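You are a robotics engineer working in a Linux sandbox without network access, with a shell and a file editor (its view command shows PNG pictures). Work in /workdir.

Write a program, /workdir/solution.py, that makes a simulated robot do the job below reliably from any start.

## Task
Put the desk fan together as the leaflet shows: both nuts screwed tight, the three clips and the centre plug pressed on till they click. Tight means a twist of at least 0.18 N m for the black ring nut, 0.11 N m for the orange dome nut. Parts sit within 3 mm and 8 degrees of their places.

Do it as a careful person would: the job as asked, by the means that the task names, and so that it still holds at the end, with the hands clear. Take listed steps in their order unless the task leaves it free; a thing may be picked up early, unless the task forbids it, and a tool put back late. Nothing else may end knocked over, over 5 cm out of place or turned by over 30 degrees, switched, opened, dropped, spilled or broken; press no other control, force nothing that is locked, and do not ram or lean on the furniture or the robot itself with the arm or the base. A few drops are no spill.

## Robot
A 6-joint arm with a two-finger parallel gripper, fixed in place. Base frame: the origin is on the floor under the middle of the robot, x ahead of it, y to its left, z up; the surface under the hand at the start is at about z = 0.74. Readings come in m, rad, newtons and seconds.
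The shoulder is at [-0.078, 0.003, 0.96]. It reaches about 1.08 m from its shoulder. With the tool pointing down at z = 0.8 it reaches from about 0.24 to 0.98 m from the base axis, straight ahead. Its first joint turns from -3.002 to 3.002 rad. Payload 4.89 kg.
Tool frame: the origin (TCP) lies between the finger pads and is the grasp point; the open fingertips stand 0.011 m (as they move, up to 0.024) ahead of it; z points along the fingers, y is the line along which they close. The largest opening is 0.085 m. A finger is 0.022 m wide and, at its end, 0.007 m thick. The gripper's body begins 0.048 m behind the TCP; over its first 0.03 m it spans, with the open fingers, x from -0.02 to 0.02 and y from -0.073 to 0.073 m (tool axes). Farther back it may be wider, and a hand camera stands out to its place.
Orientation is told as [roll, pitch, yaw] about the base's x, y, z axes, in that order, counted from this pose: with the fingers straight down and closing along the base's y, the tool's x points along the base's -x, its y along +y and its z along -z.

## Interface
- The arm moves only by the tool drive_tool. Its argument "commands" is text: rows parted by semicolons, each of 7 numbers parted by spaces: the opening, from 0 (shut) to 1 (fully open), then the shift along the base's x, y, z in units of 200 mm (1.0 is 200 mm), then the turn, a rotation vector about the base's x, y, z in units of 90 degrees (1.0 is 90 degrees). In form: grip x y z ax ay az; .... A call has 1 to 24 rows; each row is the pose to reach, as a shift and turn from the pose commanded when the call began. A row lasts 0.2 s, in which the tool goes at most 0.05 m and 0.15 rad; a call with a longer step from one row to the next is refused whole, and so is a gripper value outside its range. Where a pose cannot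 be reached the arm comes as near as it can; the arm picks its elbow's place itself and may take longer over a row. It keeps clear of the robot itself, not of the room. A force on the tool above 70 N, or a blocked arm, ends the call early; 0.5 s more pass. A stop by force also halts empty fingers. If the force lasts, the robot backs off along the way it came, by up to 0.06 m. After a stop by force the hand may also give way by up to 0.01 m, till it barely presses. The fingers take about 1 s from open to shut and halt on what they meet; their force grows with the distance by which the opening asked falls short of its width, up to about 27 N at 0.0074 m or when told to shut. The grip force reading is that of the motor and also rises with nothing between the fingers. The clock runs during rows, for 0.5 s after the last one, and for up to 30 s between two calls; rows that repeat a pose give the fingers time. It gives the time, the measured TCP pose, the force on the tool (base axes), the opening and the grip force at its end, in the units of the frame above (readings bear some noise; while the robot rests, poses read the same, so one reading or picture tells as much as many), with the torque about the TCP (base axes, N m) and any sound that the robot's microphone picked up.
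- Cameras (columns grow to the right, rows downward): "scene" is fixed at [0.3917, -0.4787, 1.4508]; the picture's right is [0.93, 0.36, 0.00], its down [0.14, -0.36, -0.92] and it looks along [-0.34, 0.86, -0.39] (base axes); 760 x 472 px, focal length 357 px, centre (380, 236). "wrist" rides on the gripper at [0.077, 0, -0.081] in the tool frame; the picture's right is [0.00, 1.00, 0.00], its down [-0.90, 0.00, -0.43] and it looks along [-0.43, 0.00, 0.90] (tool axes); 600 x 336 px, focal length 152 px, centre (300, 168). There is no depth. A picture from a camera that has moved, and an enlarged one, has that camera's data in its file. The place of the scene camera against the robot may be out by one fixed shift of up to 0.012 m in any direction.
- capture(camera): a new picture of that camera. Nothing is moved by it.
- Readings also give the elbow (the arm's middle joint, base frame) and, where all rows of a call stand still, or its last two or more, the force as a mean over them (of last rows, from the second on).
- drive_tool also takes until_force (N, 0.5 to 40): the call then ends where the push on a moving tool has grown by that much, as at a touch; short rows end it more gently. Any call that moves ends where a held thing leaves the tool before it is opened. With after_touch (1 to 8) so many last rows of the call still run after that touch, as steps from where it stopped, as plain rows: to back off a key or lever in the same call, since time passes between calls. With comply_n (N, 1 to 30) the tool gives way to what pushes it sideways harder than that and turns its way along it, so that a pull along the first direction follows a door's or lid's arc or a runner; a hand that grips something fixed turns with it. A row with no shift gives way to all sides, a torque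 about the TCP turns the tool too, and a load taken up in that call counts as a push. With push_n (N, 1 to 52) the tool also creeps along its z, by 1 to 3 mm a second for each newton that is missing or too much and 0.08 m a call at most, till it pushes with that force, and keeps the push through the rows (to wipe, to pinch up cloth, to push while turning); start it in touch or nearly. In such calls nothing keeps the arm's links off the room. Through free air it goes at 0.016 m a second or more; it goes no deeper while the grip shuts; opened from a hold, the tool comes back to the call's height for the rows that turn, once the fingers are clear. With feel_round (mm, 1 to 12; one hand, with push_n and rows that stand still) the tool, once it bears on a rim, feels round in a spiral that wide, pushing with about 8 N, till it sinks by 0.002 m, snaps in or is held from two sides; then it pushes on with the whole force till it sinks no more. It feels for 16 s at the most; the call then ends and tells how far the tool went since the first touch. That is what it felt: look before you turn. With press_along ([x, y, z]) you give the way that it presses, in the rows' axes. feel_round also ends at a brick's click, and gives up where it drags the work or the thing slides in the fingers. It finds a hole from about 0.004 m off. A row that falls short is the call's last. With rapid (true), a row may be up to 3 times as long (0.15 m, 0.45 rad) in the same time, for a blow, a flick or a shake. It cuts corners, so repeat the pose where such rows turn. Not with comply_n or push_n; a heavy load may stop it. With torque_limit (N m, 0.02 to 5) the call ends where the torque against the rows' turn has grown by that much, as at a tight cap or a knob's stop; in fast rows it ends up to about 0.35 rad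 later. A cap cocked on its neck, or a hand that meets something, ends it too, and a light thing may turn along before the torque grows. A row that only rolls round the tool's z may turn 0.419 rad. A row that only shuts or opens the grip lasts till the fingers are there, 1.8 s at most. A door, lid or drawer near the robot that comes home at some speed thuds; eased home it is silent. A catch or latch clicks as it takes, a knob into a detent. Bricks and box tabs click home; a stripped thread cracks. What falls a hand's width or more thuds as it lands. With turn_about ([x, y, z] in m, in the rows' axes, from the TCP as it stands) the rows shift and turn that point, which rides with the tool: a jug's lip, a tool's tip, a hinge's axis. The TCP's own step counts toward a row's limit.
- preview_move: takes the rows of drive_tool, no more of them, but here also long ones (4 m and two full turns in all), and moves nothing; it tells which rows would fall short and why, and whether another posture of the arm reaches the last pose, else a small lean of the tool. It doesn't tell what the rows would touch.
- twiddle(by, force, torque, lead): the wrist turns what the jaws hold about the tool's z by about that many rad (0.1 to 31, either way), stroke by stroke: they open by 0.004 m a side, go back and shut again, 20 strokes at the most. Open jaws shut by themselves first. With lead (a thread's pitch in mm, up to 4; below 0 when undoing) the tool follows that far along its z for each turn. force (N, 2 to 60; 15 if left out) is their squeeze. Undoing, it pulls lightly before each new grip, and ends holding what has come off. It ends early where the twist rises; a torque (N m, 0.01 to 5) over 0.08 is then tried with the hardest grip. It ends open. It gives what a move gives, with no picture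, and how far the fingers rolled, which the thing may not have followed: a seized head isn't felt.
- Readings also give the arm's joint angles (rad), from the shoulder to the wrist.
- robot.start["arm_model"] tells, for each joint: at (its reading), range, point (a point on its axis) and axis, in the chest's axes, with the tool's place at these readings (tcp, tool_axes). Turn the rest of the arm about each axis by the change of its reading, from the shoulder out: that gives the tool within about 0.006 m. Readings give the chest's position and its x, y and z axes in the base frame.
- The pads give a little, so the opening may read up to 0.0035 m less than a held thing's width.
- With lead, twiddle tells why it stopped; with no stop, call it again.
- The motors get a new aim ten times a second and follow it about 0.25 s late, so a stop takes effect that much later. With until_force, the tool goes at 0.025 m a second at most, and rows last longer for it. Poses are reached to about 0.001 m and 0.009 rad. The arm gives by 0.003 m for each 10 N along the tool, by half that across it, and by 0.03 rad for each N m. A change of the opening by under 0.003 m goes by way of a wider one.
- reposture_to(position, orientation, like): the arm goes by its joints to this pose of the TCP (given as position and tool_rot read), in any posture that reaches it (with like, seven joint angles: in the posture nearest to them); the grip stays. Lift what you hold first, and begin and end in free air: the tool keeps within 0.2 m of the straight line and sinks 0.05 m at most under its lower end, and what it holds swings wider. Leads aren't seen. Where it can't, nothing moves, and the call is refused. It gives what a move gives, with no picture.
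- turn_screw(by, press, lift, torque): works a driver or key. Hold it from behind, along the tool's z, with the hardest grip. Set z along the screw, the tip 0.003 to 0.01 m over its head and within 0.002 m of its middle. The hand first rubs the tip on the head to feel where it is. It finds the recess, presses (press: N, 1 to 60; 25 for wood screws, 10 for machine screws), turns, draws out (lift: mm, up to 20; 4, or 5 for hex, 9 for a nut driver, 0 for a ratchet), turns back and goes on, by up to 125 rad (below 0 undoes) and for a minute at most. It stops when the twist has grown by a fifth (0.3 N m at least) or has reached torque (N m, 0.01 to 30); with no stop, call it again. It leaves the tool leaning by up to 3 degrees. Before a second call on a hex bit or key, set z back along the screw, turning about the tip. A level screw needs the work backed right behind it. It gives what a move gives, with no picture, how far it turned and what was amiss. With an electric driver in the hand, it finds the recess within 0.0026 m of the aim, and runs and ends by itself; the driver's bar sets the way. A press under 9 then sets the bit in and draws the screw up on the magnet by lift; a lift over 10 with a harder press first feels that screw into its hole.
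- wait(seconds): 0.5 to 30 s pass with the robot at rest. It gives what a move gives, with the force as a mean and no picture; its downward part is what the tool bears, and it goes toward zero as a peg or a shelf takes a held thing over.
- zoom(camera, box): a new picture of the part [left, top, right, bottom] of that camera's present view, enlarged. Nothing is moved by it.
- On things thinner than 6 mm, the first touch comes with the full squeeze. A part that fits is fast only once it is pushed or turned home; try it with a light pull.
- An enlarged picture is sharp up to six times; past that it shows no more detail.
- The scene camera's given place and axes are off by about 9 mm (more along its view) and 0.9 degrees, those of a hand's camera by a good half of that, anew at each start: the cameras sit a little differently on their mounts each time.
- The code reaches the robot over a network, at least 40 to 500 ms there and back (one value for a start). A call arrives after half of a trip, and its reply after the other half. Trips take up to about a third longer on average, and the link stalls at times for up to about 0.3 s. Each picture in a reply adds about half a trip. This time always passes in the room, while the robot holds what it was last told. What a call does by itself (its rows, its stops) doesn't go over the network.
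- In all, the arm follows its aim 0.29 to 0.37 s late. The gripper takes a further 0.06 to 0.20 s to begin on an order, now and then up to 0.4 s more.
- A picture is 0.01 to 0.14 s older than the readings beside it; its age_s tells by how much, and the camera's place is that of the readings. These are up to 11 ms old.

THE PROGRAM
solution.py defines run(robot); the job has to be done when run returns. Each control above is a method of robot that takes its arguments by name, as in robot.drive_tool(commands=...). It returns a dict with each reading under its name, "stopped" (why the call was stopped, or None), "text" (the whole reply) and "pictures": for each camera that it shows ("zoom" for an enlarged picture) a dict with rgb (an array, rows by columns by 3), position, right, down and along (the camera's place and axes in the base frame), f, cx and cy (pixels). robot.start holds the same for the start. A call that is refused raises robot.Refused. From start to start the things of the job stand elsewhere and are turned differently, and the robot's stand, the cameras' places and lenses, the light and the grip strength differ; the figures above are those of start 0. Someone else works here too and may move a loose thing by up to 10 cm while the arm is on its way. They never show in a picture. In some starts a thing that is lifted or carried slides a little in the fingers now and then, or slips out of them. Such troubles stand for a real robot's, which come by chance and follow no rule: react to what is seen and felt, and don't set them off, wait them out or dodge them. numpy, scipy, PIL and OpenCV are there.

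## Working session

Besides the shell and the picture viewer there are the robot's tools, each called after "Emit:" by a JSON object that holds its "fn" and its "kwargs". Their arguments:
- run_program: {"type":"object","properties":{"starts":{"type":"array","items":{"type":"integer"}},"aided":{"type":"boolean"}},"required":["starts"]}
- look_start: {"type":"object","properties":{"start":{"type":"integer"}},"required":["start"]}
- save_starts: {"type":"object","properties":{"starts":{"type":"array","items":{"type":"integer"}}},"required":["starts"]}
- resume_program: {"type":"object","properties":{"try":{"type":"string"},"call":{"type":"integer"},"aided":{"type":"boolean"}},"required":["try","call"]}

Start 0 reads:
t: 0.0
position: [-0.0599, 0.5574, 1.1287]
tool_rot: [0.0, 0.0, 0.0]
wrist_force: [0.2, 0.1, -0.2]
torque: [0.0, 0.02, 0.01]
gripper_width: 0.0852
grasp_force: 0.0
joint angles: [1.546, 0.147, 0.0, 1.449, 1.595, 1.571, 1.546]
elbow: [0.056, 0.063, 1.3806]
chest position: [-0.0001, -0.0001, 0.96]
chest axes: [[1.0, -0.0004, 0.0], [0.0004, 1.0, 0.0], [0.0, 0.0, 1.0]]
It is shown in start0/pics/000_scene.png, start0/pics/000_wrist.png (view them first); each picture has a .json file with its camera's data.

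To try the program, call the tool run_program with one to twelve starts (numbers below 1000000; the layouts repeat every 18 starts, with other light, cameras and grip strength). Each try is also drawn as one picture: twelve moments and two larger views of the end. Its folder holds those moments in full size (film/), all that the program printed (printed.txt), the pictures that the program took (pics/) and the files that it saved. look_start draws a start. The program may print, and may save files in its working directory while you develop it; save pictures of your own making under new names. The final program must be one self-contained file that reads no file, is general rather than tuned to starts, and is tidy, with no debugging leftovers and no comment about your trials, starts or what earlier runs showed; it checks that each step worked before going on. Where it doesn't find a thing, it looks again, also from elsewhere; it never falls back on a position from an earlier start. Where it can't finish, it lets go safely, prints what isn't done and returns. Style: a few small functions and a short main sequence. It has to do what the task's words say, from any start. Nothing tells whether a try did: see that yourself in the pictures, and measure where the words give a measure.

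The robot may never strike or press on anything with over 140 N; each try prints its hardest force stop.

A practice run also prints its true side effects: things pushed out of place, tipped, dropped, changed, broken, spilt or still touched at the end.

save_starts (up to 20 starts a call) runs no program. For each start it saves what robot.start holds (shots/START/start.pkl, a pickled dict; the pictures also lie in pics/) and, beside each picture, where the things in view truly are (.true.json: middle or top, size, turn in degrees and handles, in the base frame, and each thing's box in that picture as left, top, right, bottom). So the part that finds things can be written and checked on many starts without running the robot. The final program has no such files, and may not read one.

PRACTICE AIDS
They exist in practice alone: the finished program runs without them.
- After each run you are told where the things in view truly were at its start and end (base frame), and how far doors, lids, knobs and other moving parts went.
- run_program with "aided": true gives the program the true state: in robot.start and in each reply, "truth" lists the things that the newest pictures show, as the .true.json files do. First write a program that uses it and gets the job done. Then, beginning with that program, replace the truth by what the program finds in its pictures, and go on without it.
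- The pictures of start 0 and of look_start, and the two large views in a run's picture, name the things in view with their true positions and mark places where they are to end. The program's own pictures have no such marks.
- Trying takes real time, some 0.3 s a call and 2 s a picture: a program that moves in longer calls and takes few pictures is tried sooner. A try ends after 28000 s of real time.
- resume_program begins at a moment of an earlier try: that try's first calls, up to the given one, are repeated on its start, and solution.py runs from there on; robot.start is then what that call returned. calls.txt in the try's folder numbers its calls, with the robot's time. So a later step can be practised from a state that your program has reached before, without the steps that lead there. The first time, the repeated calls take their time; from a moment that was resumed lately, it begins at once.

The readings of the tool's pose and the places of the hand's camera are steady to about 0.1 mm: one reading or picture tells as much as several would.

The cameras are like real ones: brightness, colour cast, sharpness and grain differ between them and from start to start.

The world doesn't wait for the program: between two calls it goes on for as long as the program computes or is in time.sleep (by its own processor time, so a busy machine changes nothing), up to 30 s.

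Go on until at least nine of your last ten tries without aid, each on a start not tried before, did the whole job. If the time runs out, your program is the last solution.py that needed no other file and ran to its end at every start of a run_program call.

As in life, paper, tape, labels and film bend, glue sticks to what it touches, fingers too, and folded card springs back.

```bash
cd /workdir; ls -laR . | head -50; cat start0/pics/*.json; nproc; free -g; python3 -c "import numpy, scipy, cv2, PIL; print(numpy.__version__, scipy.__version__, cv2.__version__, PIL.__version__)"
```

```text
.:
total 16
drwxr-xr-x  4 agent agent 4096 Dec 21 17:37 .
drwxr-xr-x 22 root  root  4096 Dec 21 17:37 ..
drwxr-xr-x  2 agent agent 4096 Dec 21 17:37 pics
drwxr-xr-x  3 agent agent 4096 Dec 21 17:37 start0

./pics:
total 8
drwxr-xr-x 2 agent agent 4096 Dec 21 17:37 .
drwxr-xr-x 4 agent agent 4096 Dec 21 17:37 ..

./start0:
total 12
drwxr-xr-x 3 agent agent 4096 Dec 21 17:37 .
drwxr-xr-x 4 agent agent 4096 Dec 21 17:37 ..
drwxr-xr-x 2 agent agent 4096 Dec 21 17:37 pics

./start0/pics:
total 764
drwxr-xr-x 2 agent agent   4096 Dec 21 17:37 .
drwxr-xr-x 3 agent agent   4096 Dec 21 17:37 ..
-rw-r--r-- 1 agent agent    198 Jan  1  1970 000_scene.json
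-rw-r--r-- 1 agent agent 475374 Jan  1  1970 000_scene.png
-rw-r--r-- 1 agent agent    195 Jan  1  1970 000_wrist.json
-rw-r--r-- 1 agent agent 285311 Jan  1  1970 000_wrist.png
{"position": [0.3917, -0.4787, 1.4508], "right": [0.9315, 0.3638, 0.0], "down": [0.1401, -0.3587, -0.9229], "along": [-0.3357, 0.8596, -0.3851], "f": 356.7, "cx": 380.0, "cy": 236.0, "age_s": 0.043}{"position": [-0.1366, 0.5572, 1.2099], "right": [0.0008, 1.0, 0.0004], "down": [0.9031, -0.001, 0.4294], "along": [0.4294, 0.0001, -0.9031], "f": 151.6, "cx": 300.0, "cy": 168.0, "age_s": 0.031}2
               total        used        free      shared  buff/cache   available
Mem:               3           0           3           0           0           3
Swap:              0           0           0
2.3.5 1.16.1 4.12.0 12.3.0
```

View /workdir/start0/pics/000_scene.png

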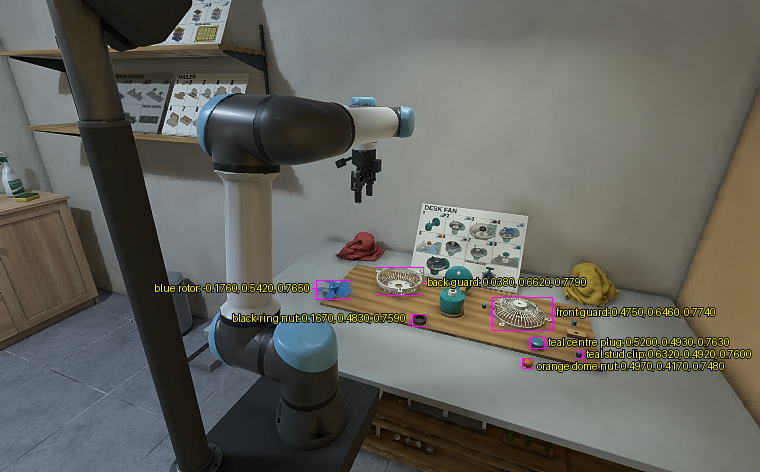

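View /workdir/start0/pics/000_wrist.png

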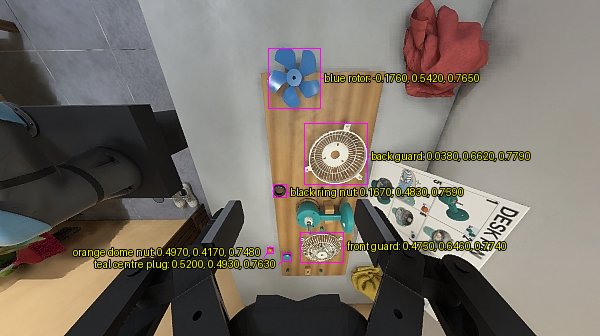

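Emit:
{"fn": "save_starts", "kwargs": {"starts": [0,1,2,3,4,5,6,7,8,9,10,11,12,13,14,15,16,17]}}

```text
shots/0: start.pkl, pics/000_scene.true.json, pics/000_wrist.true.json
shots/1: start.pkl, pics/000_scene.true.json, pics/000_wrist.true.json
shots/2: start.pkl, pics/000_scene.true.json, pics/000_wrist.true.json
shots/3: start.pkl, pics/000_scene.true.json, pics/000_wrist.true.json
shots/4: start.pkl, pics/000_scene.true.json, pics/000_wrist.true.json
shots/5: start.pkl, pics/000_scene.true.json, pics/000_wrist.true.json
shots/6: start.pkl, pics/000_scene.true.json, pics/000_wrist.true.json
shots/7: start.pkl, pics/000_scene.true.json, pics/000_wrist.true.json
shots/8: start.pkl, pics/000_scene.true.json, pics/000_wrist.true.json
shots/9: start.pkl, pics/000_scene.true.json, pics/000_wrist.true.json
shots/10: start.pkl, pics/000_scene.true.json, pics/000_wrist.true.json
shots/11: start.pkl, pics/000_scene.true.json, pics/000_wrist.true.json
shots/12: start.pkl, pics/000_scene.true.json, pics/000_wrist.true.json
shots/13: start.pkl, pics/000_scene.true.json, pics/000_wrist.true.json
shots/14: start.pkl, pics/000_scene.true.json, pics/000_wrist.true.json
shots/15: start.pkl, pics/000_scene.true.json, pics/000_wrist.true.json
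shots/16: start.pkl, pics/000_scene.true.json, pics/000_wrist.true.json
shots/17: start.pkl, pics/000_scene.true.json, pics/000_wrist.true.json
```

```bash
cd /workdir; ls -R shots | head -30; cat shots/0/pics/*.true.json; python3 -c "
import pickle
d=pickle.load(open('shots/0/start.pkl','rb'))
for k,v in d.items():
    if k!='pictures': print(k,':',v)
print({k:{a:(b if a!='rgb' else b.shape) for a,b in v.items()} for k,v in d['pictures'].items()})
"
```

```text
shots:
0
1
10
11
12
13
14
15
16
17
2
3
4
5
6
7
8
9

shots/0:
pics
start.pkl

shots/0/pics:
000_scene.json
000_scene.png
000_scene.true.json
000_wrist.json
000_wrist.png
{"time_s": 0.0, "things": [{"name": "back guard", "centre": [0.038, 0.662, 0.779], "size": [0.189, 0.191, 0.055], "yaw": 20.0, "tilt": 0, "foot_top_z": [0.752, 0.807], "box": [375, 267, 423, 295]}, {"name": "blue rotor", "centre": [-0.176, 0.542, 0.765], "size": [0.132, 0.131, 0.026], "yaw": -165.0, "tilt": 0, "foot_top_z": [0.752, 0.778], "box": [316, 280, 351, 299]}, {"name": "front guard", "centre": [0.475, 0.646, 0.774], "size": [0.183, 0.191, 0.044], "yaw": 91.0, "tilt": 0, "foot_top_z": [0.752, 0.796], "box": [492, 297, 552, 330]}, {"name": "black ring nut", "centre": [0.167, 0.483, 0.759], "size": [0.042, 0.042, 0.014], "yaw": -120.0, "tilt": 0, "foot_top_z": [0.752, 0.766], "box": [412, 314, 427, 326]}, {"name": "orange dome nut", "centre": [0.497, 0.417, 0.748], "size": [0.026, 0.026, 0.017], "yaw": 96.0, "tilt": 0, "foot_top_z": [0.74, 0.757], "box": [522, 358, 533, 368]}, {"name": "teal stud clip", "centre": [0.632, 0.492, 0.76], "size": [0.014, 0.014, 0.016], "yaw": -63.0, "tilt": 0, "foot_top_z": [0.752, 0.768], "box": [575, 351, 582, 358]}, {"name": "teal centre plug", "centre": [0.52, 0.493, 0.763], "size": [0.039, 0.039, 0.022],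 "yaw": -108.0, "tilt": 0, "foot_top_z": [0.752, 0.774], "box": [530, 337, 544, 348]}]}{"time_s": 0.0, "things": [{"name": "back guard", "centre": [0.038, 0.662, 0.779], "size": [0.189, 0.191, 0.055], "yaw": 20.0, "tilt": 0, "foot_top_z": [0.752, 0.807], "box": [304, 123, 367, 184]}, {"name": "blue rotor", "centre": [-0.176, 0.542, 0.765], "size": [0.132, 0.131, 0.026], "yaw": -165.0, "tilt": 0, "foot_top_z": [0.752, 0.778], "box": [268, 48, 320, 108]}, {"name": "front guard", "centre": [0.475, 0.646, 0.774], "size": [0.183, 0.191, 0.044], "yaw": 91.0, "tilt": 0, "foot_top_z": [0.752, 0.796], "box": [300, 232, 343, 262]}, {"name": "black ring nut", "centre": [0.167, 0.483, 0.759], "size": [0.042, 0.042, 0.014], "yaw": -120.0, "tilt": 0, "foot_top_z": [0.752, 0.766], "box": [273, 184, 286, 197]}, {"name": "orange dome nut", "centre": [0.497, 0.417, 0.748], "size": [0.026, 0.026, 0.017], "yaw": 96.0, "tilt": 0, "foot_top_z": [0.74, 0.757], "box": [267, 247, 273, 253]}, {"name": "teal stud clip", "centre": [0.632, 0.492, 0.76], "size": [0.014, 0.014, 0.016], "yaw": -63.0, "tilt": 0, "foot_top_z": [0.752, 0.768]}, {"name": "teal centre plug", "centre": [0.52, 0.493, 0.763], "size": [0.039, 0.039, 0.022], "yaw": -108.0, "tilt": 0, "foot_top_z": [0.752, 0.774], "box": [282, 253, 291, 261]}]}stopped : None
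text : t: 0.0
position: [-0.0599, 0.5574, 1.1287]
tool_rot: [0.0, 0.0, 0.0]
wrist_force: [0.2, 0.1, -0.2]
torque: [0.0, 0.02, 0.01]
gripper_width: 0.0852
grasp_force: 0.0
joint angles: [1.546, 0.147, 0.0, 1.449, 1.595, 1.571, 1.546]
elbow: [0.056, 0.063, 1.3806]
chest position: [-0.0001, -0.0001, 0.96]
chest axes: [[1.0, -0.0004, 0.0], [0.0004, 1.0, 0.0], [0.0, 0.0, 1.0]]
t : 0.0
position : [-0.0599, 0.5574, 1.1287]
tool_rot : [0.0, 0.0, 0.0]
wrist_force : [0.2, 0.1, -0.2]
torque : [0.0, 0.02, 0.01]
gripper_width : 0.0852
grasp_force : 0.0
joint angles : [1.546, 0.147, 0.0, 1.449, 1.595, 1.571, 1.546]
elbow : [0.056, 0.063, 1.3806]
chest position : [-0.0001, -0.0001, 0.96]
chest axes : [[1.0, -0.0004, 0.0], [0.0004, 1.0, 0.0], [0.0, 0.0, 1.0]]
arm_model : {'at': [1.54601, 0.14696, 0.0, 1.4488, 1.59593, 1.5708, 1.54636], 'range': [[-2.96706, 2.96706], [-1.65806, 1.95477], [0.0, 0.0], [0.03491, 2.86234], [-1.15192, 4.76475], [-2.96706, 2.96706], [-3.05433, 3.05433]], 'point': [[0.06, 0.0, 0.0], [-0.078, 0.0034, 0.0], [-0.078, 0.0034, 0.0], [0.0545, 0.0624, 0.4204], [0.0643, 0.4542, 0.4106], [-0.0627, 0.4573, 0.4106], [-0.0602, 0.5573, 0.3106]], 'axis': [[0.0, 0.0, 1.0], [-0.9997, 0.0248, 0.0], [0.0, 0.0, 0.0], [-0.9997, 0.0248, 0.0], [0.9997, -0.0248, 0.0], [-0.0248, -0.9997, 0.0], [0.0, 0.0, -1.0]], 'slides': [False, False, False, False, False, False, False], 'tcp': [-0.0602, 0.5573, 0.1686], 'tool_axes': [[-1.0, 0.0004, 0.0], [0.0004, 1.0, 0.0], [0.0, 0.0, -1.0]]}
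{'scene': {'position': array([ 0.3917, -0.4787,  1.4508]), 'right': array([0.9315, 0.3638, 0.    ]), 'down': array([ 0.1401, -0.3587, -0.9229]), 'along': array([-0.3357,  0.8596, -0.3851]), 'f': 356.7, 'cx': 380.0, 'cy': 236.0, 'age_s': 0.043, 'rgb': (472, 760, 3)}, 'wrist': {'position': array([-0.1366,  0.5572,  1.2099]), 'right': array([8.e-04, 1.e+00, 4.e-04]), 'down': array([ 0.9031, -0.001 ,  0.4294]), 'along': array([ 4.294e-01,  1.000e-04, -9.031e-01]), 'f': 151.6, 'cx': 300.0, 'cy': 168.0, 'age_s': 0.031, 'rgb': (336, 600, 3)}}
```

```bash
cd /workdir; python3 -c "
import pickle,json
from PIL import Image
import numpy as np
for s in range(18):
    d=pickle.load(open(f'shots/{s}/start.pkl','rb'))
    print(s,d['position'],d['tool_rot'],d['pictures']['scene']['position'],d['pictures']['scene']['f'],d['pictures']['wrist']['f'],d['chest position'],d['joint angles'])
    T={}
    for c in ['scene','wrist']:
        for t in json.load(open(f'shots/{s}/pics/000_{c}.true.json'))['things']:
            T[t['name']]=t
    for n,t in T.items(): print('    ',n,t['centre'],t['size'],t['yaw'],t['tilt'],t['foot_top_z'],{k:v for k,v in t.items() if k not in ('name','centre','size','yaw','tilt','foot_top_z','box')} or '')
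for c in ['scene','wrist']:
  for k in range(2):
    ims=[np.array(Image.open(f'shots/{s}/pics/000_{c}.png').convert('RGB')) for s in range(9*k,9*k+9)]
    M=np.vstack([np.hstack(ims[i*3:i*3+3]) for i in range(3)])
    Image.fromarray(M).save(f'/tmp/m_{c}{k}.png')
"
```

```text
0 [-0.0599, 0.5574, 1.1287] [0.0, 0.0, 0.0] [ 0.3917 -0.4787  1.4508] 356.7 151.6 [-0.0001, -0.0001, 0.96] [1.546, 0.147, 0.0, 1.449, 1.595, 1.571, 1.546]
     back guard [0.038, 0.662, 0.779] [0.189, 0.191, 0.055] 20.0 0 [0.752, 0.807] 
     blue rotor [-0.176, 0.542, 0.765] [0.132, 0.131, 0.026] -165.0 0 [0.752, 0.778] 
     front guard [0.475, 0.646, 0.774] [0.183, 0.191, 0.044] 91.0 0 [0.752, 0.796] 
     black ring nut [0.167, 0.483, 0.759] [0.042, 0.042, 0.014] -120.0 0 [0.752, 0.766] 
     orange dome nut [0.497, 0.417, 0.748] [0.026, 0.026, 0.017] 96.0 0 [0.74, 0.757] 
     teal stud clip [0.632, 0.492, 0.76] [0.014, 0.014, 0.016] -63.0 0 [0.752, 0.768] 
     teal centre plug [0.52, 0.493, 0.763] [0.039, 0.039, 0.022] -108.0 0 [0.752, 0.774] 
1 [0.6031, 0.077, 1.0844] [0.0, -0.002, 0.0] [0.0687 0.6483 1.2848] 253.1 151.6 [0.0, 0.0, 0.9599] [-0.106, 0.103, 0.0, 1.611, 1.716, 1.571, -0.106]
     back guard [0.47, 0.638, 0.779] [0.189, 0.191, 0.055] -40.0 0 [0.752, 0.807] 
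     blue rotor [0.23, 0.53, 0.76] [0.132, 0.131, 0.026] -156.0 14 [0.727, 0.793] 
     front guard [0.76, 0.317, 0.774] [0.183, 0.191, 0.044] -60.0 0 [0.752, 0.796] 
     black ring nut [0.322, 0.427, 0.747] [0.042, 0.042, 0.014] 171.0 0 [0.74, 0.754] 
     orange dome nut [0.687, 0.112, 0.76] [0.026, 0.026, 0.017] 165.0 0 [0.752, 0.769] 
     teal stud clip [0.548, 0.302, 0.76] [0.014, 0.014, 0.016] 143.0 0 [0.752, 0.768] 
     teal centre plug [0.566, 0.18, 0.751] [0.039, 0.039, 0.022] 143.0 0 [0.74, 0.762] 
2 [0.2939, 0.4764, 1.0918] [0.0, 0.0, 0.0] [ 0.3902 -0.4776  1.2968] 317.9 151.6 [0.0003, 0.0001, 0.9598] [0.86, 0.059, 0.0, 1.641, 1.7, 1.571, 0.86]
     back guard [0.188, 0.612, 0.779] [0.189, 0.191, 0.055] 20.0 0 [0.752, 0.807] 
     blue rotor [0.119, 0.378, 0.757] [0.132, 0.131, 0.026] 159.0 9 [0.731, 0.783] 
     front guard [0.568, 0.622, 0.774] [0.183, 0.191, 0.044] -90.0 0 [0.752, 0.796] 
     black ring nut [0.254, 0.368, 0.747] [0.042, 0.042, 0.014] -22.0 0 [0.74, 0.754] 
     orange dome nut [0.832, 0.482, 0.76] [0.026, 0.026, 0.017] -91.0 0 [0.752, 0.769] 
     teal stud clip [0.791, 0.422, 0.76] [0.014, 0.014, 0.016] 147.0 0 [0.752, 0.768] 
     teal centre plug [0.808, 0.59, 0.763] [0.039, 0.039, 0.022] 78.0 0 [0.752, 0.774] 
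     fan body [0.4, 0.585, 0.812] [0.104, 0.184, 0.121] 0.0 0 [0.752, 0.873] 
     fan kit board [0.4, 0.57, 0.772] [0.88, 0.32, 0.064] 0.0 0 [0.74, 0.804] 
3 [0.5597, 0.0286, 1.0716] [0.0, 0.0, 0.0] [0.0659 0.4979 1.4415] 342.6 151.6 [-0.0001, 0.0001, 0.9601] [-0.215, -0.007, 0.0, 1.761, 1.754, 1.571, -0.213]
     back guard [0.53, 0.476, 0.779] [0.189, 0.191, 0.055] -25.0 0 [0.752, 0.807] 
     blue rotor [0.28, 0.415, 0.759] [0.132, 0.131, 0.026] -50.0 9 [0.735, 0.783] 
     front guard [0.863, 0.157, 0.774] [0.183, 0.191, 0.044] 140.0 0 [0.752, 0.796] 
     black ring nut [0.518, 0.163, 0.747] [0.042, 0.042, 0.014] 51.0 0 [0.74, 0.754] 
     orange dome nut [0.822, -0.055, 0.76] [0.026, 0.026, 0.017] 123.0 0 [0.752, 0.769] 
     teal stud clip [0.709, 0.182, 0.76] [0.014, 0.014, 0.016] -106.0 0 [0.752, 0.768] 
     teal centre plug [0.694, -0.016, 0.751] [0.039, 0.039, 0.022] 108.0 0 [0.74, 0.762] 
     fan body [0.661, 0.308, 0.812] [0.104, 0.184, 0.121] -45.0 0 [0.752, 0.873] 
     fan kit board [0.651, 0.297, 0.772] [0.88, 0.32, 0.064] -45.0 0 [0.74, 0.804] 
4 [0.4865, 0.2206, 1.0947] [0.0, 0.0, 0.0] [0.2282 0.645  1.4376] 265.9 151.6 [0.0, 0.0, 0.9602] [0.194, -0.066, 0.0, 1.758, 1.693, 1.571, 0.194]
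     back guard [0.188, 0.662, 0.779] [0.189, 0.191, 0.055] 20.0 0 [0.752, 0.807] 
     blue rotor [-0.001, 0.45, 0.763] [0.132, 0.131, 0.026] -89.0 14 [0.734, 0.792] 
     front guard [0.613, 0.662, 0.774] [0.183, 0.191, 0.044] -15.0 0 [0.752, 0.796] 
     black ring nut [0.305, 0.415, 0.747] [0.042, 0.042, 0.014] 22.0 0 [0.74, 0.754] 
     orange dome nut [0.564, 0.423, 0.748] [0.026, 0.026, 0.017] 71.0 0 [0.74, 0.757] 
     teal stud clip [0.485, 0.43, 0.748] [0.014, 0.014, 0.016] -43.0 0 [0.74, 0.756] 
     teal centre plug [0.622, 0.437, 0.751] [0.039, 0.039, 0.022] 170.0 33 [0.727, 0.775] 
5 [0.5675, -0.1155, 1.0901] [0.0, 0.0, 0.0] [0.058  0.6344 1.4433] 313.6 151.6 [-0.0, 0.0001, 0.9599] [-0.483, 0.035, 0.0, 1.67, 1.705, 1.571, -0.483]
     back guard [0.544, 0.53, 0.779] [0.189, 0.191, 0.055] -62.0 0 [0.752, 0.807] 
     blue rotor [0.296, 0.449, 0.757] [0.132, 0.131, 0.026] 143.0 9 [0.733, 0.781] 
     front guard [0.814, 0.252, 0.774] [0.183, 0.191, 0.044] 57.0 0 [0.752, 0.796] 
     black ring nut [0.398, 0.66, 0.759] [0.042, 0.042, 0.014] -60.0 0 [0.752, 0.766] 
     orange dome nut [0.83, -0.011, 0.76] [0.026, 0.026, 0.017] 178.0 0 [0.752, 0.769] 
     teal stud clip [0.528, 0.33, 0.76] [0.014, 0.014, 0.016] -86.0 0 [0.752, 0.768] 
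     teal centre plug [0.638, 0.123, 0.751] [0.039, 0.039, 0.022] 107.0 0 [0.74, 0.762] 
6 [0.257, 0.4163, 1.0876] [0.0, 0.0, 0.0] [0.0548 0.6424 1.4373] 332.2 151.6 [-0.0, 0.0001, 0.9602] [0.834, -0.113, 0.0, 1.819, 1.705, 1.571, 0.834]
     back guard [0.088, 0.612, 0.779] [0.189, 0.191, 0.055] 20.0 0 [0.752, 0.807] 
     blue rotor [-0.054, 0.494, 0.765] [0.132, 0.131, 0.026] 0.0 0 [0.752, 0.778] 
     front guard [0.508, 0.611, 0.774] [0.183, 0.191, 0.044] 112.0 0 [0.752, 0.796] 
     black ring nut [0.324, 0.398, 0.755] [0.042, 0.042, 0.014] 142.0 22 [0.737, 0.772] 
     orange dome nut [0.224, 0.428, 0.76] [0.026, 0.026, 0.017] -103.0 0 [0.752, 0.769] 
     teal stud clip [0.436, 0.379, 0.748] [0.014, 0.014, 0.016] -115.0 0 [0.74, 0.756] 
     teal centre plug [0.725, 0.466, 0.763] [0.039, 0.039, 0.022] 69.0 0 [0.752, 0.774] 
     fan body [0.3, 0.585, 0.812] [0.104, 0.184, 0.121] 0.0 0 [0.752, 0.873] 
     fan kit board [0.3, 0.57, 0.772] [0.88, 0.32, 0.064] 0.0 0 [0.74, 0.804] 
7 [0.0108, 0.4406, 1.0327] [0.0, 0.0, 0.0] [ 0.2309 -0.479   1.4531] 378.8 151.6 [-0.0, -0.0001, 0.9602] [1.375, -0.129, 0.0, 1.976, 1.847, 1.571, 1.375]
     back guard [0.138, 0.612, 0.779] [0.189, 0.191, 0.055] 20.0 0 [0.752, 0.807] 
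     blue rotor [-0.083, 0.541, 0.765] [0.132, 0.131, 0.026] 162.0 0 [0.752, 0.778] 
     front guard [0.563, 0.612, 0.774] [0.183, 0.191, 0.044] -15.0 0 [0.752, 0.796] 
     black ring nut [0.183, 0.366, 0.747] [0.042, 0.042, 0.014] 45.0 0 [0.74, 0.754] 
     orange dome nut [0.408, 0.44, 0.76] [0.026, 0.026, 0.017] 131.0 0 [0.752, 0.769] 
     teal stud clip [0.526, 0.392, 0.748] [0.014, 0.014, 0.016] 130.0 0 [0.74, 0.756] 
     teal centre plug [0.449, 0.374, 0.751] [0.039, 0.039, 0.022] 116.0 0 [0.74, 0.762] 
     fan body [0.35, 0.585, 0.812] [0.104, 0.184, 0.121] 0.0 0 [0.752, 0.873] 
8 [0.5323, 0.2511, 1.043] [0.0, 0.0, 0.0] [0.0528 0.6399 1.438 ] 283.6 151.6 [-0.0, -0.0001, 0.9599] [0.236, 0.089, 0.0, 1.735, 1.826, 1.571, 0.236]
     back guard [0.088, 0.662, 0.779] [0.189, 0.191, 0.055] 20.0 0 [0.752, 0.807] 
     blue rotor [-0.116, 0.494, 0.765] [0.132, 0.131, 0.026] -178.0 0 [0.752, 0.778] 
     front guard [0.475, 0.664, 0.774] [0.183, 0.191, 0.044] 178.0 0 [0.752, 0.796] 
     black ring nut [0.072, 0.486, 0.759] [0.042, 0.042, 0.014] 84.0 0 [0.752, 0.766] 
     orange dome nut [0.336, 0.425, 0.749] [0.026, 0.026, 0.017] -135.0 180 [0.74, 0.757] 
     teal stud clip [0.78, 0.584, 0.748] [0.014, 0.014, 0.016] -139.0 0 [0.74, 0.756] 
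     teal centre plug [0.689, 0.524, 0.763] [0.039, 0.039, 0.022] 136.0 0 [0.752, 0.774] 
9 [0.3807, 0.3958, 1.0795] [0.0, 0.0, 0.0] [0.4005 0.5067 1.4365] 280.1 151.6 [0.0001, 0.0, 0.9602] [0.625, 0.01, 0.0, 1.723, 1.733, 1.571, 0.625]
     back guard [0.238, 0.612, 0.779] [0.189, 0.191, 0.055] 20.0 0 [0.752, 0.807] 
     blue rotor [0.023, 0.426, 0.765] [0.132, 0.131, 0.026] 12.0 0 [0.752, 0.778] 
     front guard [0.69, 0.598, 0.774] [0.183, 0.191, 0.044] 102.0 0 [0.752, 0.796] 
     black ring nut [0.245, 0.44, 0.759] [0.042, 0.042, 0.014] 43.0 0 [0.752, 0.766] 
     orange dome nut [0.531, 0.705, 0.76] [0.026, 0.026, 0.017] -166.0 0 [0.752, 0.769] 
     teal stud clip [0.53, 0.517, 0.76] [0.014, 0.014, 0.016] 152.0 0 [0.752, 0.768] 
     teal centre plug [0.623, 0.416, 0.763] [0.039, 0.039, 0.022] 141.0 0 [0.752, 0.774] 
     fan body [0.45, 0.585, 0.812] [0.104, 0.184, 0.121] 0.0 0 [0.752, 0.873] 
     fan kit board [0.45, 0.57, 0.772] [0.88, 0.32, 0.064] 0.0 0 [0.74, 0.804] 
10 [-0.0293, 0.5762, 1.1193] [0.0, 0.0, 0.0] [ 0.4014 -0.4757  1.4559] 310.2 151.6 [-0.0001, 0.0001, 0.9598] [1.494, 0.18, 0.0, 1.435, 1.614, 1.571, 1.494]
     back guard [0.188, 0.662, 0.779] [0.189, 0.191, 0.055] 20.0 0 [0.752, 0.807] 
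     blue rotor [0.046, 0.544, 0.765] [0.132, 0.131, 0.026] 0.0 0 [0.752, 0.778] 
     front guard [0.577, 0.665, 0.774] [0.183, 0.191, 0.044] 80.0 0 [0.752, 0.796] 
     black ring nut [0.504, 0.427, 0.747] [0.042, 0.042, 0.014] 117.0 0 [0.74, 0.754] 
     orange dome nut [0.346, 0.473, 0.76] [0.026, 0.026, 0.017] -58.0 0 [0.752, 0.769] 
     teal centre plug [0.799, 0.635, 0.763] [0.039, 0.039, 0.022] -92.0 0 [0.752, 0.774] 
11 [0.088, 0.5762, 1.0933] [0.0, 0.0, 0.0] [0.4028 0.6401 1.4378] 253.1 151.6 [-0.0, 0.0, 0.9599] [1.288, 0.169, 0.0, 1.513, 1.682, 1.571, 1.288]
     back guard [0.088, 0.612, 0.779] [0.189, 0.191, 0.055] 20.0 0 [0.752, 0.807] 
     blue rotor [-0.054, 0.494, 0.765] [0.132, 0.131, 0.026] 0.0 0 [0.752, 0.778] 
     front guard [0.486, 0.598, 0.774] [0.183, 0.191, 0.044] -103.0 0 [0.752, 0.796] 
     black ring nut [0.308, 0.423, 0.759] [0.042, 0.042, 0.014] -51.0 0 [0.752, 0.766] 
     orange dome nut [0.418, 0.373, 0.748] [0.026, 0.026, 0.017] -103.0 0 [0.74, 0.757] 
     teal centre plug [0.733, 0.452, 0.763] [0.039, 0.039, 0.022] 8.0 0 [0.752, 0.774] 
     fan body [0.3, 0.585, 0.812] [0.104, 0.184, 0.121] 0.0 0 [0.752, 0.873] 
     fan kit board [0.3, 0.57, 0.772] [0.88, 0.32, 0.064] 0.0 0 [0.74, 0.804] 
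     fan leaflet [0.3, 0.847, 0.873] [0.42, 0.193, 0.265] 0.0 0 [0.74, 1.005] 
12 [0.261, 0.3992, 1.0476] [0.0, 0.0, 0.0] [0.0624 0.6435 1.2799] 336.0 151.6 [-0.0002, 0.0001, 0.9601] [0.799, -0.129, 0.0, 1.936, 1.808, 1.571, 0.799]
     back guard [0.238, 0.612, 0.779] [0.189, 0.191, 0.055] 20.0 0 [0.752, 0.807] 
     blue rotor [0.096, 0.494, 0.765] [0.132, 0.131, 0.026] 0.0 0 [0.752, 0.778] 
     front guard [0.706, 0.628, 0.774] [0.183, 0.191, 0.044] 5.0 0 [0.752, 0.796] 
     black ring nut [0.385, 0.43, 0.759] [0.042, 0.042, 0.014] -80.0 0 [0.752, 0.766] 
     orange dome nut [0.481, 0.713, 0.76] [0.026, 0.026, 0.017] -157.0 0 [0.752, 0.769] 
     teal stud clip [0.559, 0.427, 0.76] [0.014, 0.014, 0.016] 144.0 0 [0.752, 0.768] 
     teal centre plug [0.533, 0.376, 0.751] [0.039, 0.039, 0.022] -150.0 0 [0.74, 0.762] 
     fan body [0.45, 0.585, 0.812] [0.104, 0.184, 0.121] 0.0 0 [0.752, 0.873] 
     fan kit board [0.45, 0.57, 0.772] [0.88, 0.32, 0.064] 0.0 0 [0.74, 0.804] 
13 [0.2881, 0.3692, 1.1057] [0.0, 0.0, 0.0] [0.0562 0.6407 1.4383] 325.5 151.6 [0.0001, -0.0001, 0.9601] [0.705, -0.185, 0.0, 1.833, 1.648, 1.571, 0.703]
     back guard [0.138, 0.612, 0.779] [0.189, 0.191, 0.055] 20.0 0 [0.752, 0.807] 
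     blue rotor [0.183, 0.374, 0.757] [0.132, 0.131, 0.026] 98.0 9 [0.732, 0.782] 
     front guard [0.563, 0.612, 0.774] [0.183, 0.191, 0.044] -15.0 0 [0.752, 0.796] 
     black ring nut [-0.026, 0.394, 0.754] [0.042, 0.042, 0.014] 92.0 20 [0.74, 0.768] 
     orange dome nut [0.292, 0.39, 0.748] [0.026, 0.026, 0.017] -29.0 0 [0.74, 0.757] 
     teal stud clip [0.524, 0.366, 0.748] [0.014, 0.014, 0.016] -115.0 0 [0.74, 0.756] 
     teal centre plug [0.724, 0.573, 0.763] [0.039, 0.039, 0.022] -26.0 33 [0.739, 0.787] 
     fan body [0.35, 0.585, 0.812] [0.104, 0.184, 0.121] 0.0 0 [0.752, 0.873] 
     fan kit board [0.35, 0.57, 0.772] [0.88, 0.32, 0.064] 0.0 0 [0.74, 0.804] 
14 [0.1502, -0.531, 1.0469] [0.0, 0.0, 0.0] [0.3899 0.633  1.286 ] 291.1 151.6 [0.0001, -0.0, 0.9601] [-1.655, 0.098, 0.0, 1.716, 1.813, 1.571, -1.655]
     back guard [0.657, 0.013, 0.779] [0.189, 0.191, 0.055] 7.0 0 [0.752, 0.807] 
     blue rotor [0.535, 0.243, 0.765] [0.132, 0.131, 0.026] 45.0 0 [0.752, 0.778] 
     front guard [0.662, -0.413, 0.774] [0.183, 0.191, 0.044] -105.0 0 [0.752, 0.796] 
     black ring nut [0.486, -0.318, 0.759] [0.042, 0.042, 0.014] 146.0 0 [0.752, 0.766] 
     orange dome nut [0.433, -0.46, 0.748] [0.026, 0.026, 0.017] 149.0 0 [0.74, 0.757] 
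     teal centre plug [0.499, -0.59, 0.763] [0.039, 0.039, 0.022] 16.0 0 [0.752, 0.774] 
15 [0.1188, -0.5815, 1.0957] [0.0, 0.0, 0.0] [ 0.2252 -0.6403  1.4382] 332.1 151.6 [-0.0, -0.0, 0.96] [-1.702, 0.187, 0.0, 1.487, 1.674, 1.571, -1.702]
     back guard [0.83, -0.318, 0.779] [0.189, 0.191, 0.055] -115.0 0 [0.752, 0.807] 
     blue rotor [0.92, -0.075, 0.763] [0.132, 0.131, 0.026] 32.0 16 [0.729, 0.797] 
     front guard [0.555, -0.584, 0.774] [0.183, 0.191, 0.044] -141.0 0 [0.752, 0.796] 
     black ring nut [0.501, -0.372, 0.759] [0.042, 0.042, 0.014] -117.0 0 [0.752, 0.766] 
     orange dome nut [0.263, -0.559, 0.748] [0.026, 0.026, 0.017] -153.0 0 [0.74, 0.757] 
     teal stud clip [0.393, -0.735, 0.76] [0.014, 0.014, 0.016] -139.0 0 [0.752, 0.768] 
     teal centre plug [0.341, -0.78, 0.751] [0.039, 0.039, 0.022] 48.0 33 [0.73, 0.773] 
16 [0.1678, 0.5892, 1.115] [0.0, 0.0, 0.0] [ 0.2144 -0.4783  1.4497] 392.3 151.6 [0.0, -0.0001, 0.9599] [1.164, 0.218, 0.0, 1.398, 1.616, 1.571, 1.166]
     back guard [0.138, 0.662, 0.779] [0.189, 0.191, 0.055] 20.0 0 [0.752, 0.807] 
     blue rotor [-0.082, 0.592, 0.765] [0.132, 0.131, 0.026] 21.0 0 [0.752, 0.778] 
     front guard [0.563, 0.662, 0.774] [0.183, 0.191, 0.044] -15.0 0 [0.752, 0.796] 
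     black ring nut [0.214, 0.496, 0.759] [0.042, 0.042, 0.014] 66.0 0 [0.752, 0.766] 
     orange dome nut [0.765, 0.508, 0.76] [0.026, 0.026, 0.017] -148.0 0 [0.752, 0.769] 
     teal stud clip [0.747, 0.556, 0.76] [0.014, 0.014, 0.016] -50.0 0 [0.752, 0.768] 
     teal centre plug [0.66, 0.427, 0.751] [0.039, 0.039, 0.022] 106.0 33 [0.73, 0.773] 
     fan body [0.35, 0.635, 0.812] [0.104, 0.184, 0.121] 0.0 0 [0.752, 0.873] 
     fan kit board [0.35, 0.62, 0.772] [0.88, 0.32, 0.064] 0.0 0 [0.74, 0.804] 
17 [0.115, 0.4409, 1.0407] [0.0, 0.0, 0.0] [0.0584 0.6466 1.2773] 332.1 151.6 [0.0001, -0.0001, 0.9601] [1.14, -0.131, 0.0, 1.957, 1.826, 1.571, 1.14]
     back guard [0.138, 0.612, 0.779] [0.189, 0.191, 0.055] 20.0 0 [0.752, 0.807] 
     blue rotor [-0.062, 0.416, 0.765] [0.132, 0.131, 0.026] -90.0 0 [0.752, 0.778] 
     front guard [0.534, 0.604, 0.774] [0.183, 0.191, 0.044] 94.0 0 [0.752, 0.796] 
     black ring nut [-0.024, 0.532, 0.759] [0.042, 0.042, 0.014] 13.0 0 [0.752, 0.766] 
     orange dome nut [0.702, 0.641, 0.76] [0.026, 0.026, 0.017] -46.0 0 [0.752, 0.769] 
     teal stud clip [0.518, 0.382, 0.748] [0.014, 0.014, 0.016] 22.0 180 [0.74, 0.756] 
     teal centre plug [0.613, 0.396, 0.751] [0.039, 0.039, 0.022] -56.0 33 [0.727, 0.775] 
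     fan body [0.35, 0.585, 0.812] [0.104, 0.184, 0.121] 0.0 0 [0.752, 0.873] 
     fan kit board [0.35, 0.57, 0.772] [0.88, 0.32, 0.064] 0.0 0 [0.74, 0.804] 
```

View /tmp/m_scene0.png

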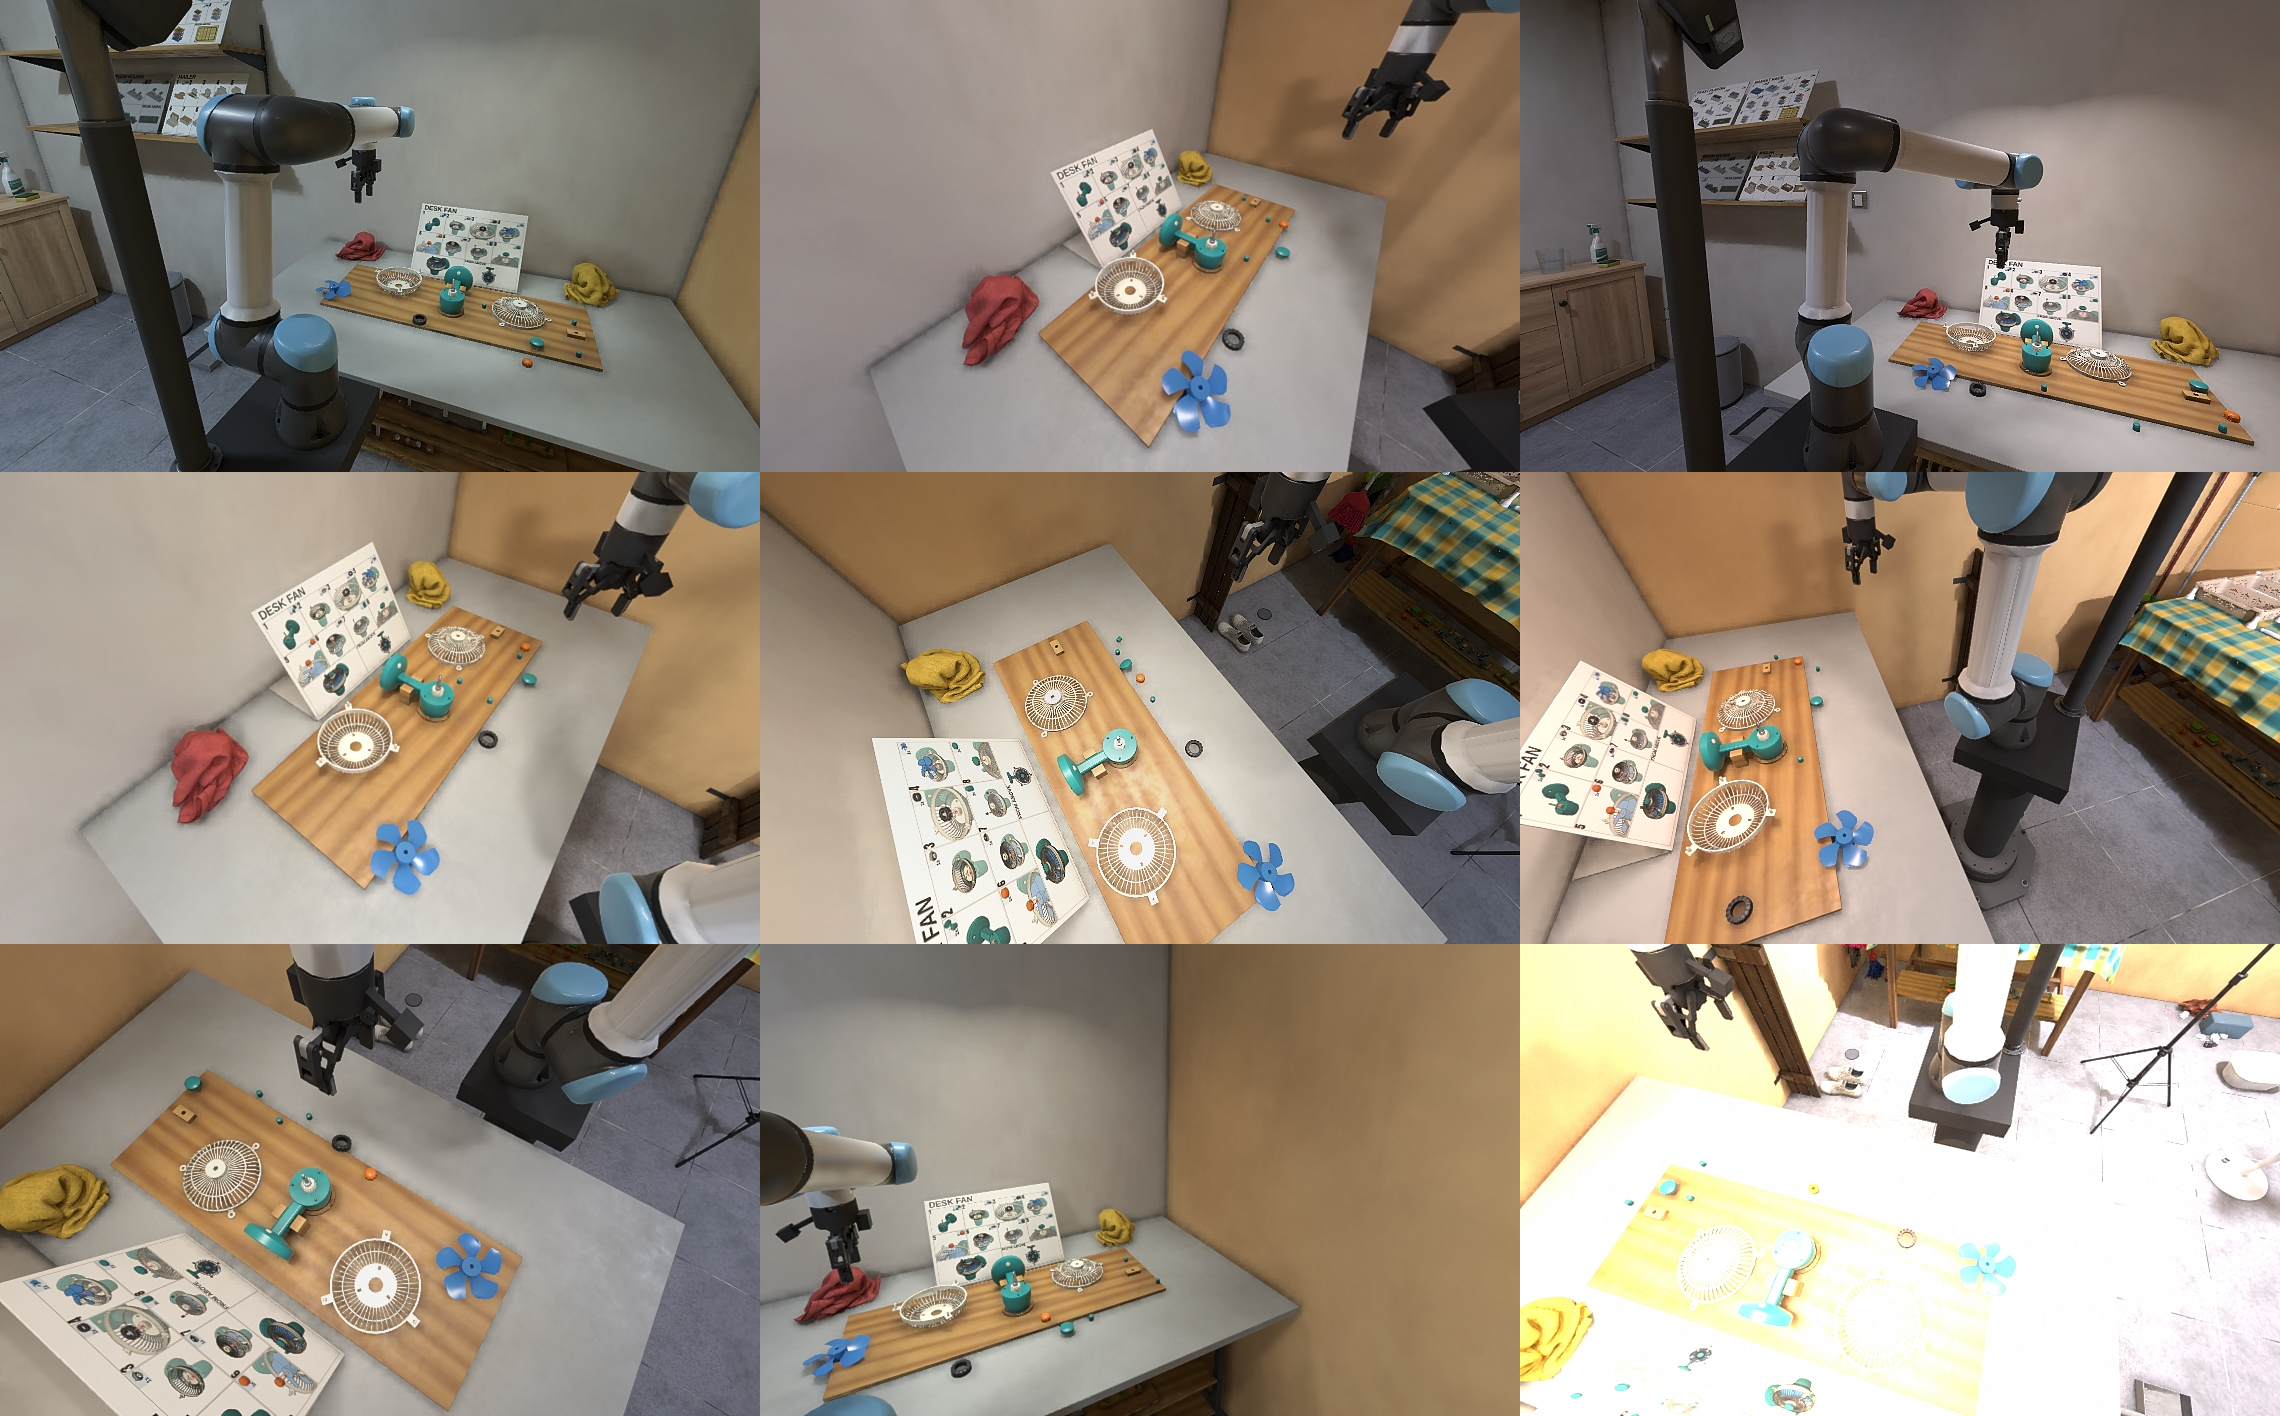

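View /tmp/m_wrist0.png

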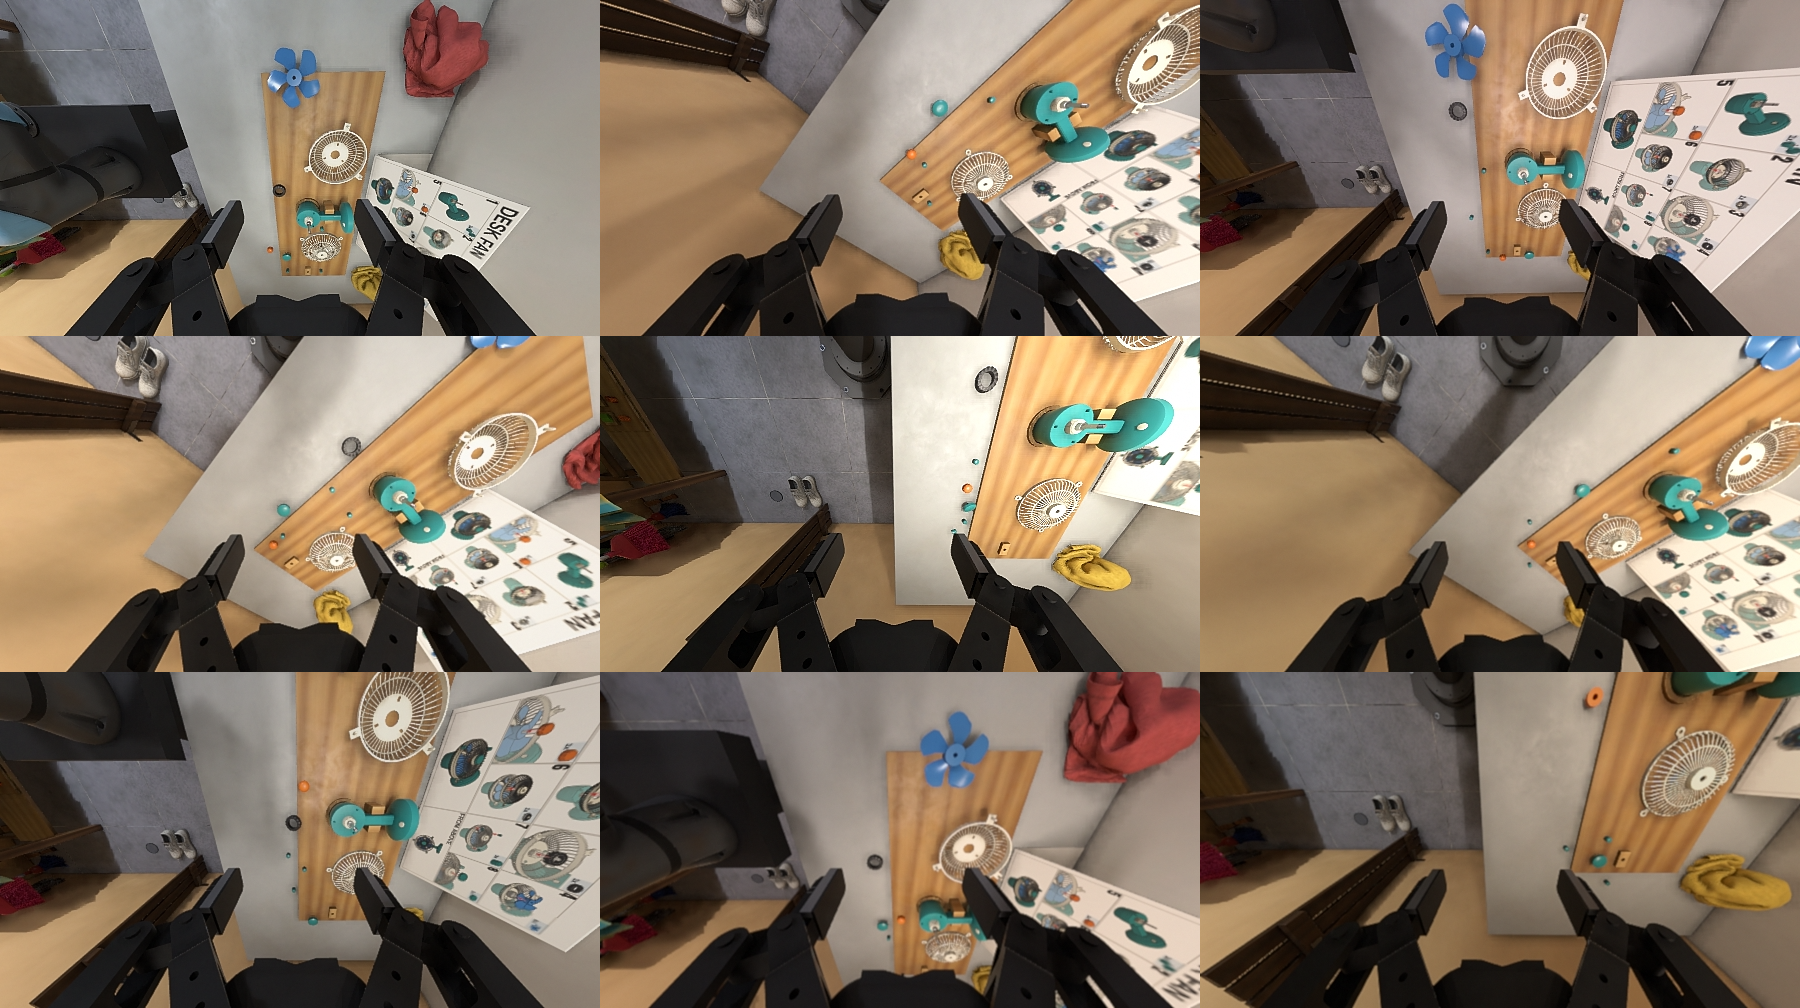

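```bash
mkdir -p /workdir/dev; cd /workdir; cat > dev/base.py <<'EOF'
import numpy as np, cv2, pickle
from scipy.spatial.transform import Rotation as Rot
R0 = np.diag([-1.0, 1.0, -1.0])
def Rz(a): return Rot.from_rotvec([0,0,a]).as_matrix()
def toolR(r): return Rot.from_euler('xyz', r['tool_rot']).as_matrix() @ R0
class Arm:
    def __init__(s, robot):
        s.robot=robot; s.last=robot.start
        s.p=np.array(robot.start['position']); s.R=toolR(robot.start); s.g=1.0
    def go(s,p,R=None,g=None,v=0.045,w=0.14,hold=1,**kw):
        R=s.R if R is None else R; g=s.g if g is None else g
        p=np.array(p,float)
        while True:
            d=p-s.p; rv=Rot.from_matrix(R@s.R.T).as_rotvec()
            n=max(1,int(np.ceil(max(np.linalg.norm(d)/v,np.linalg.norm(rv)/w))))
            m=min(n,24-hold)
            fr=[(i+1)/n for i in range(m)]+[m/n]*hold
            rows=['%.4f '%g+' '.join('%.6f'%x for x in np.r_[d*f/0.2,rv*f/(np.pi/2)]) for f in fr]
            s.last=s.robot.drive_tool(commands='; '.join(rows),**kw)
            s.g=g
            s.p=s.p+d*m/n; s.R=Rot.from_rotvec(rv*m/n).as_matrix()@s.R
            if s.last['stopped']:
                s.p=np.array(s.last['position']); s.R=toolR(s.last); break
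            if m==n: break
        return s.last
EOF
cat dev/base.py > solution.py; cat >> solution.py <<'EOF'
def run(robot):
    a=Arm(robot)
    print(robot.start.keys())
    print(robot.start.get('truth'))
    r=robot.zoom(camera='scene',box=[400,195,540,300]); print(r['text'], r['pictures'].keys())
    # camera towards the leaflet
    R=Rot.from_rotvec([0.5,0,0]).as_matrix()@Rz(np.pi/2)@R0
    r=a.go([0.25,0.66,1.0],R); print(r['text'], r['pictures'].keys()); print(r.get('truth'))
    r=robot.capture(camera='wrist'); print(r['text'])
    for b in ([150,0,450,200],[200,30,300,100],[280,30,380,100],[200,90,300,160],[280,90,380,160]):
        r=robot.zoom(camera='wrist',box=b); p=r['pictures']['zoom']; print({k:(v if k!='rgb' else v.shape) for k,v in p.items()})
EOF
```

```text
(no output)
```

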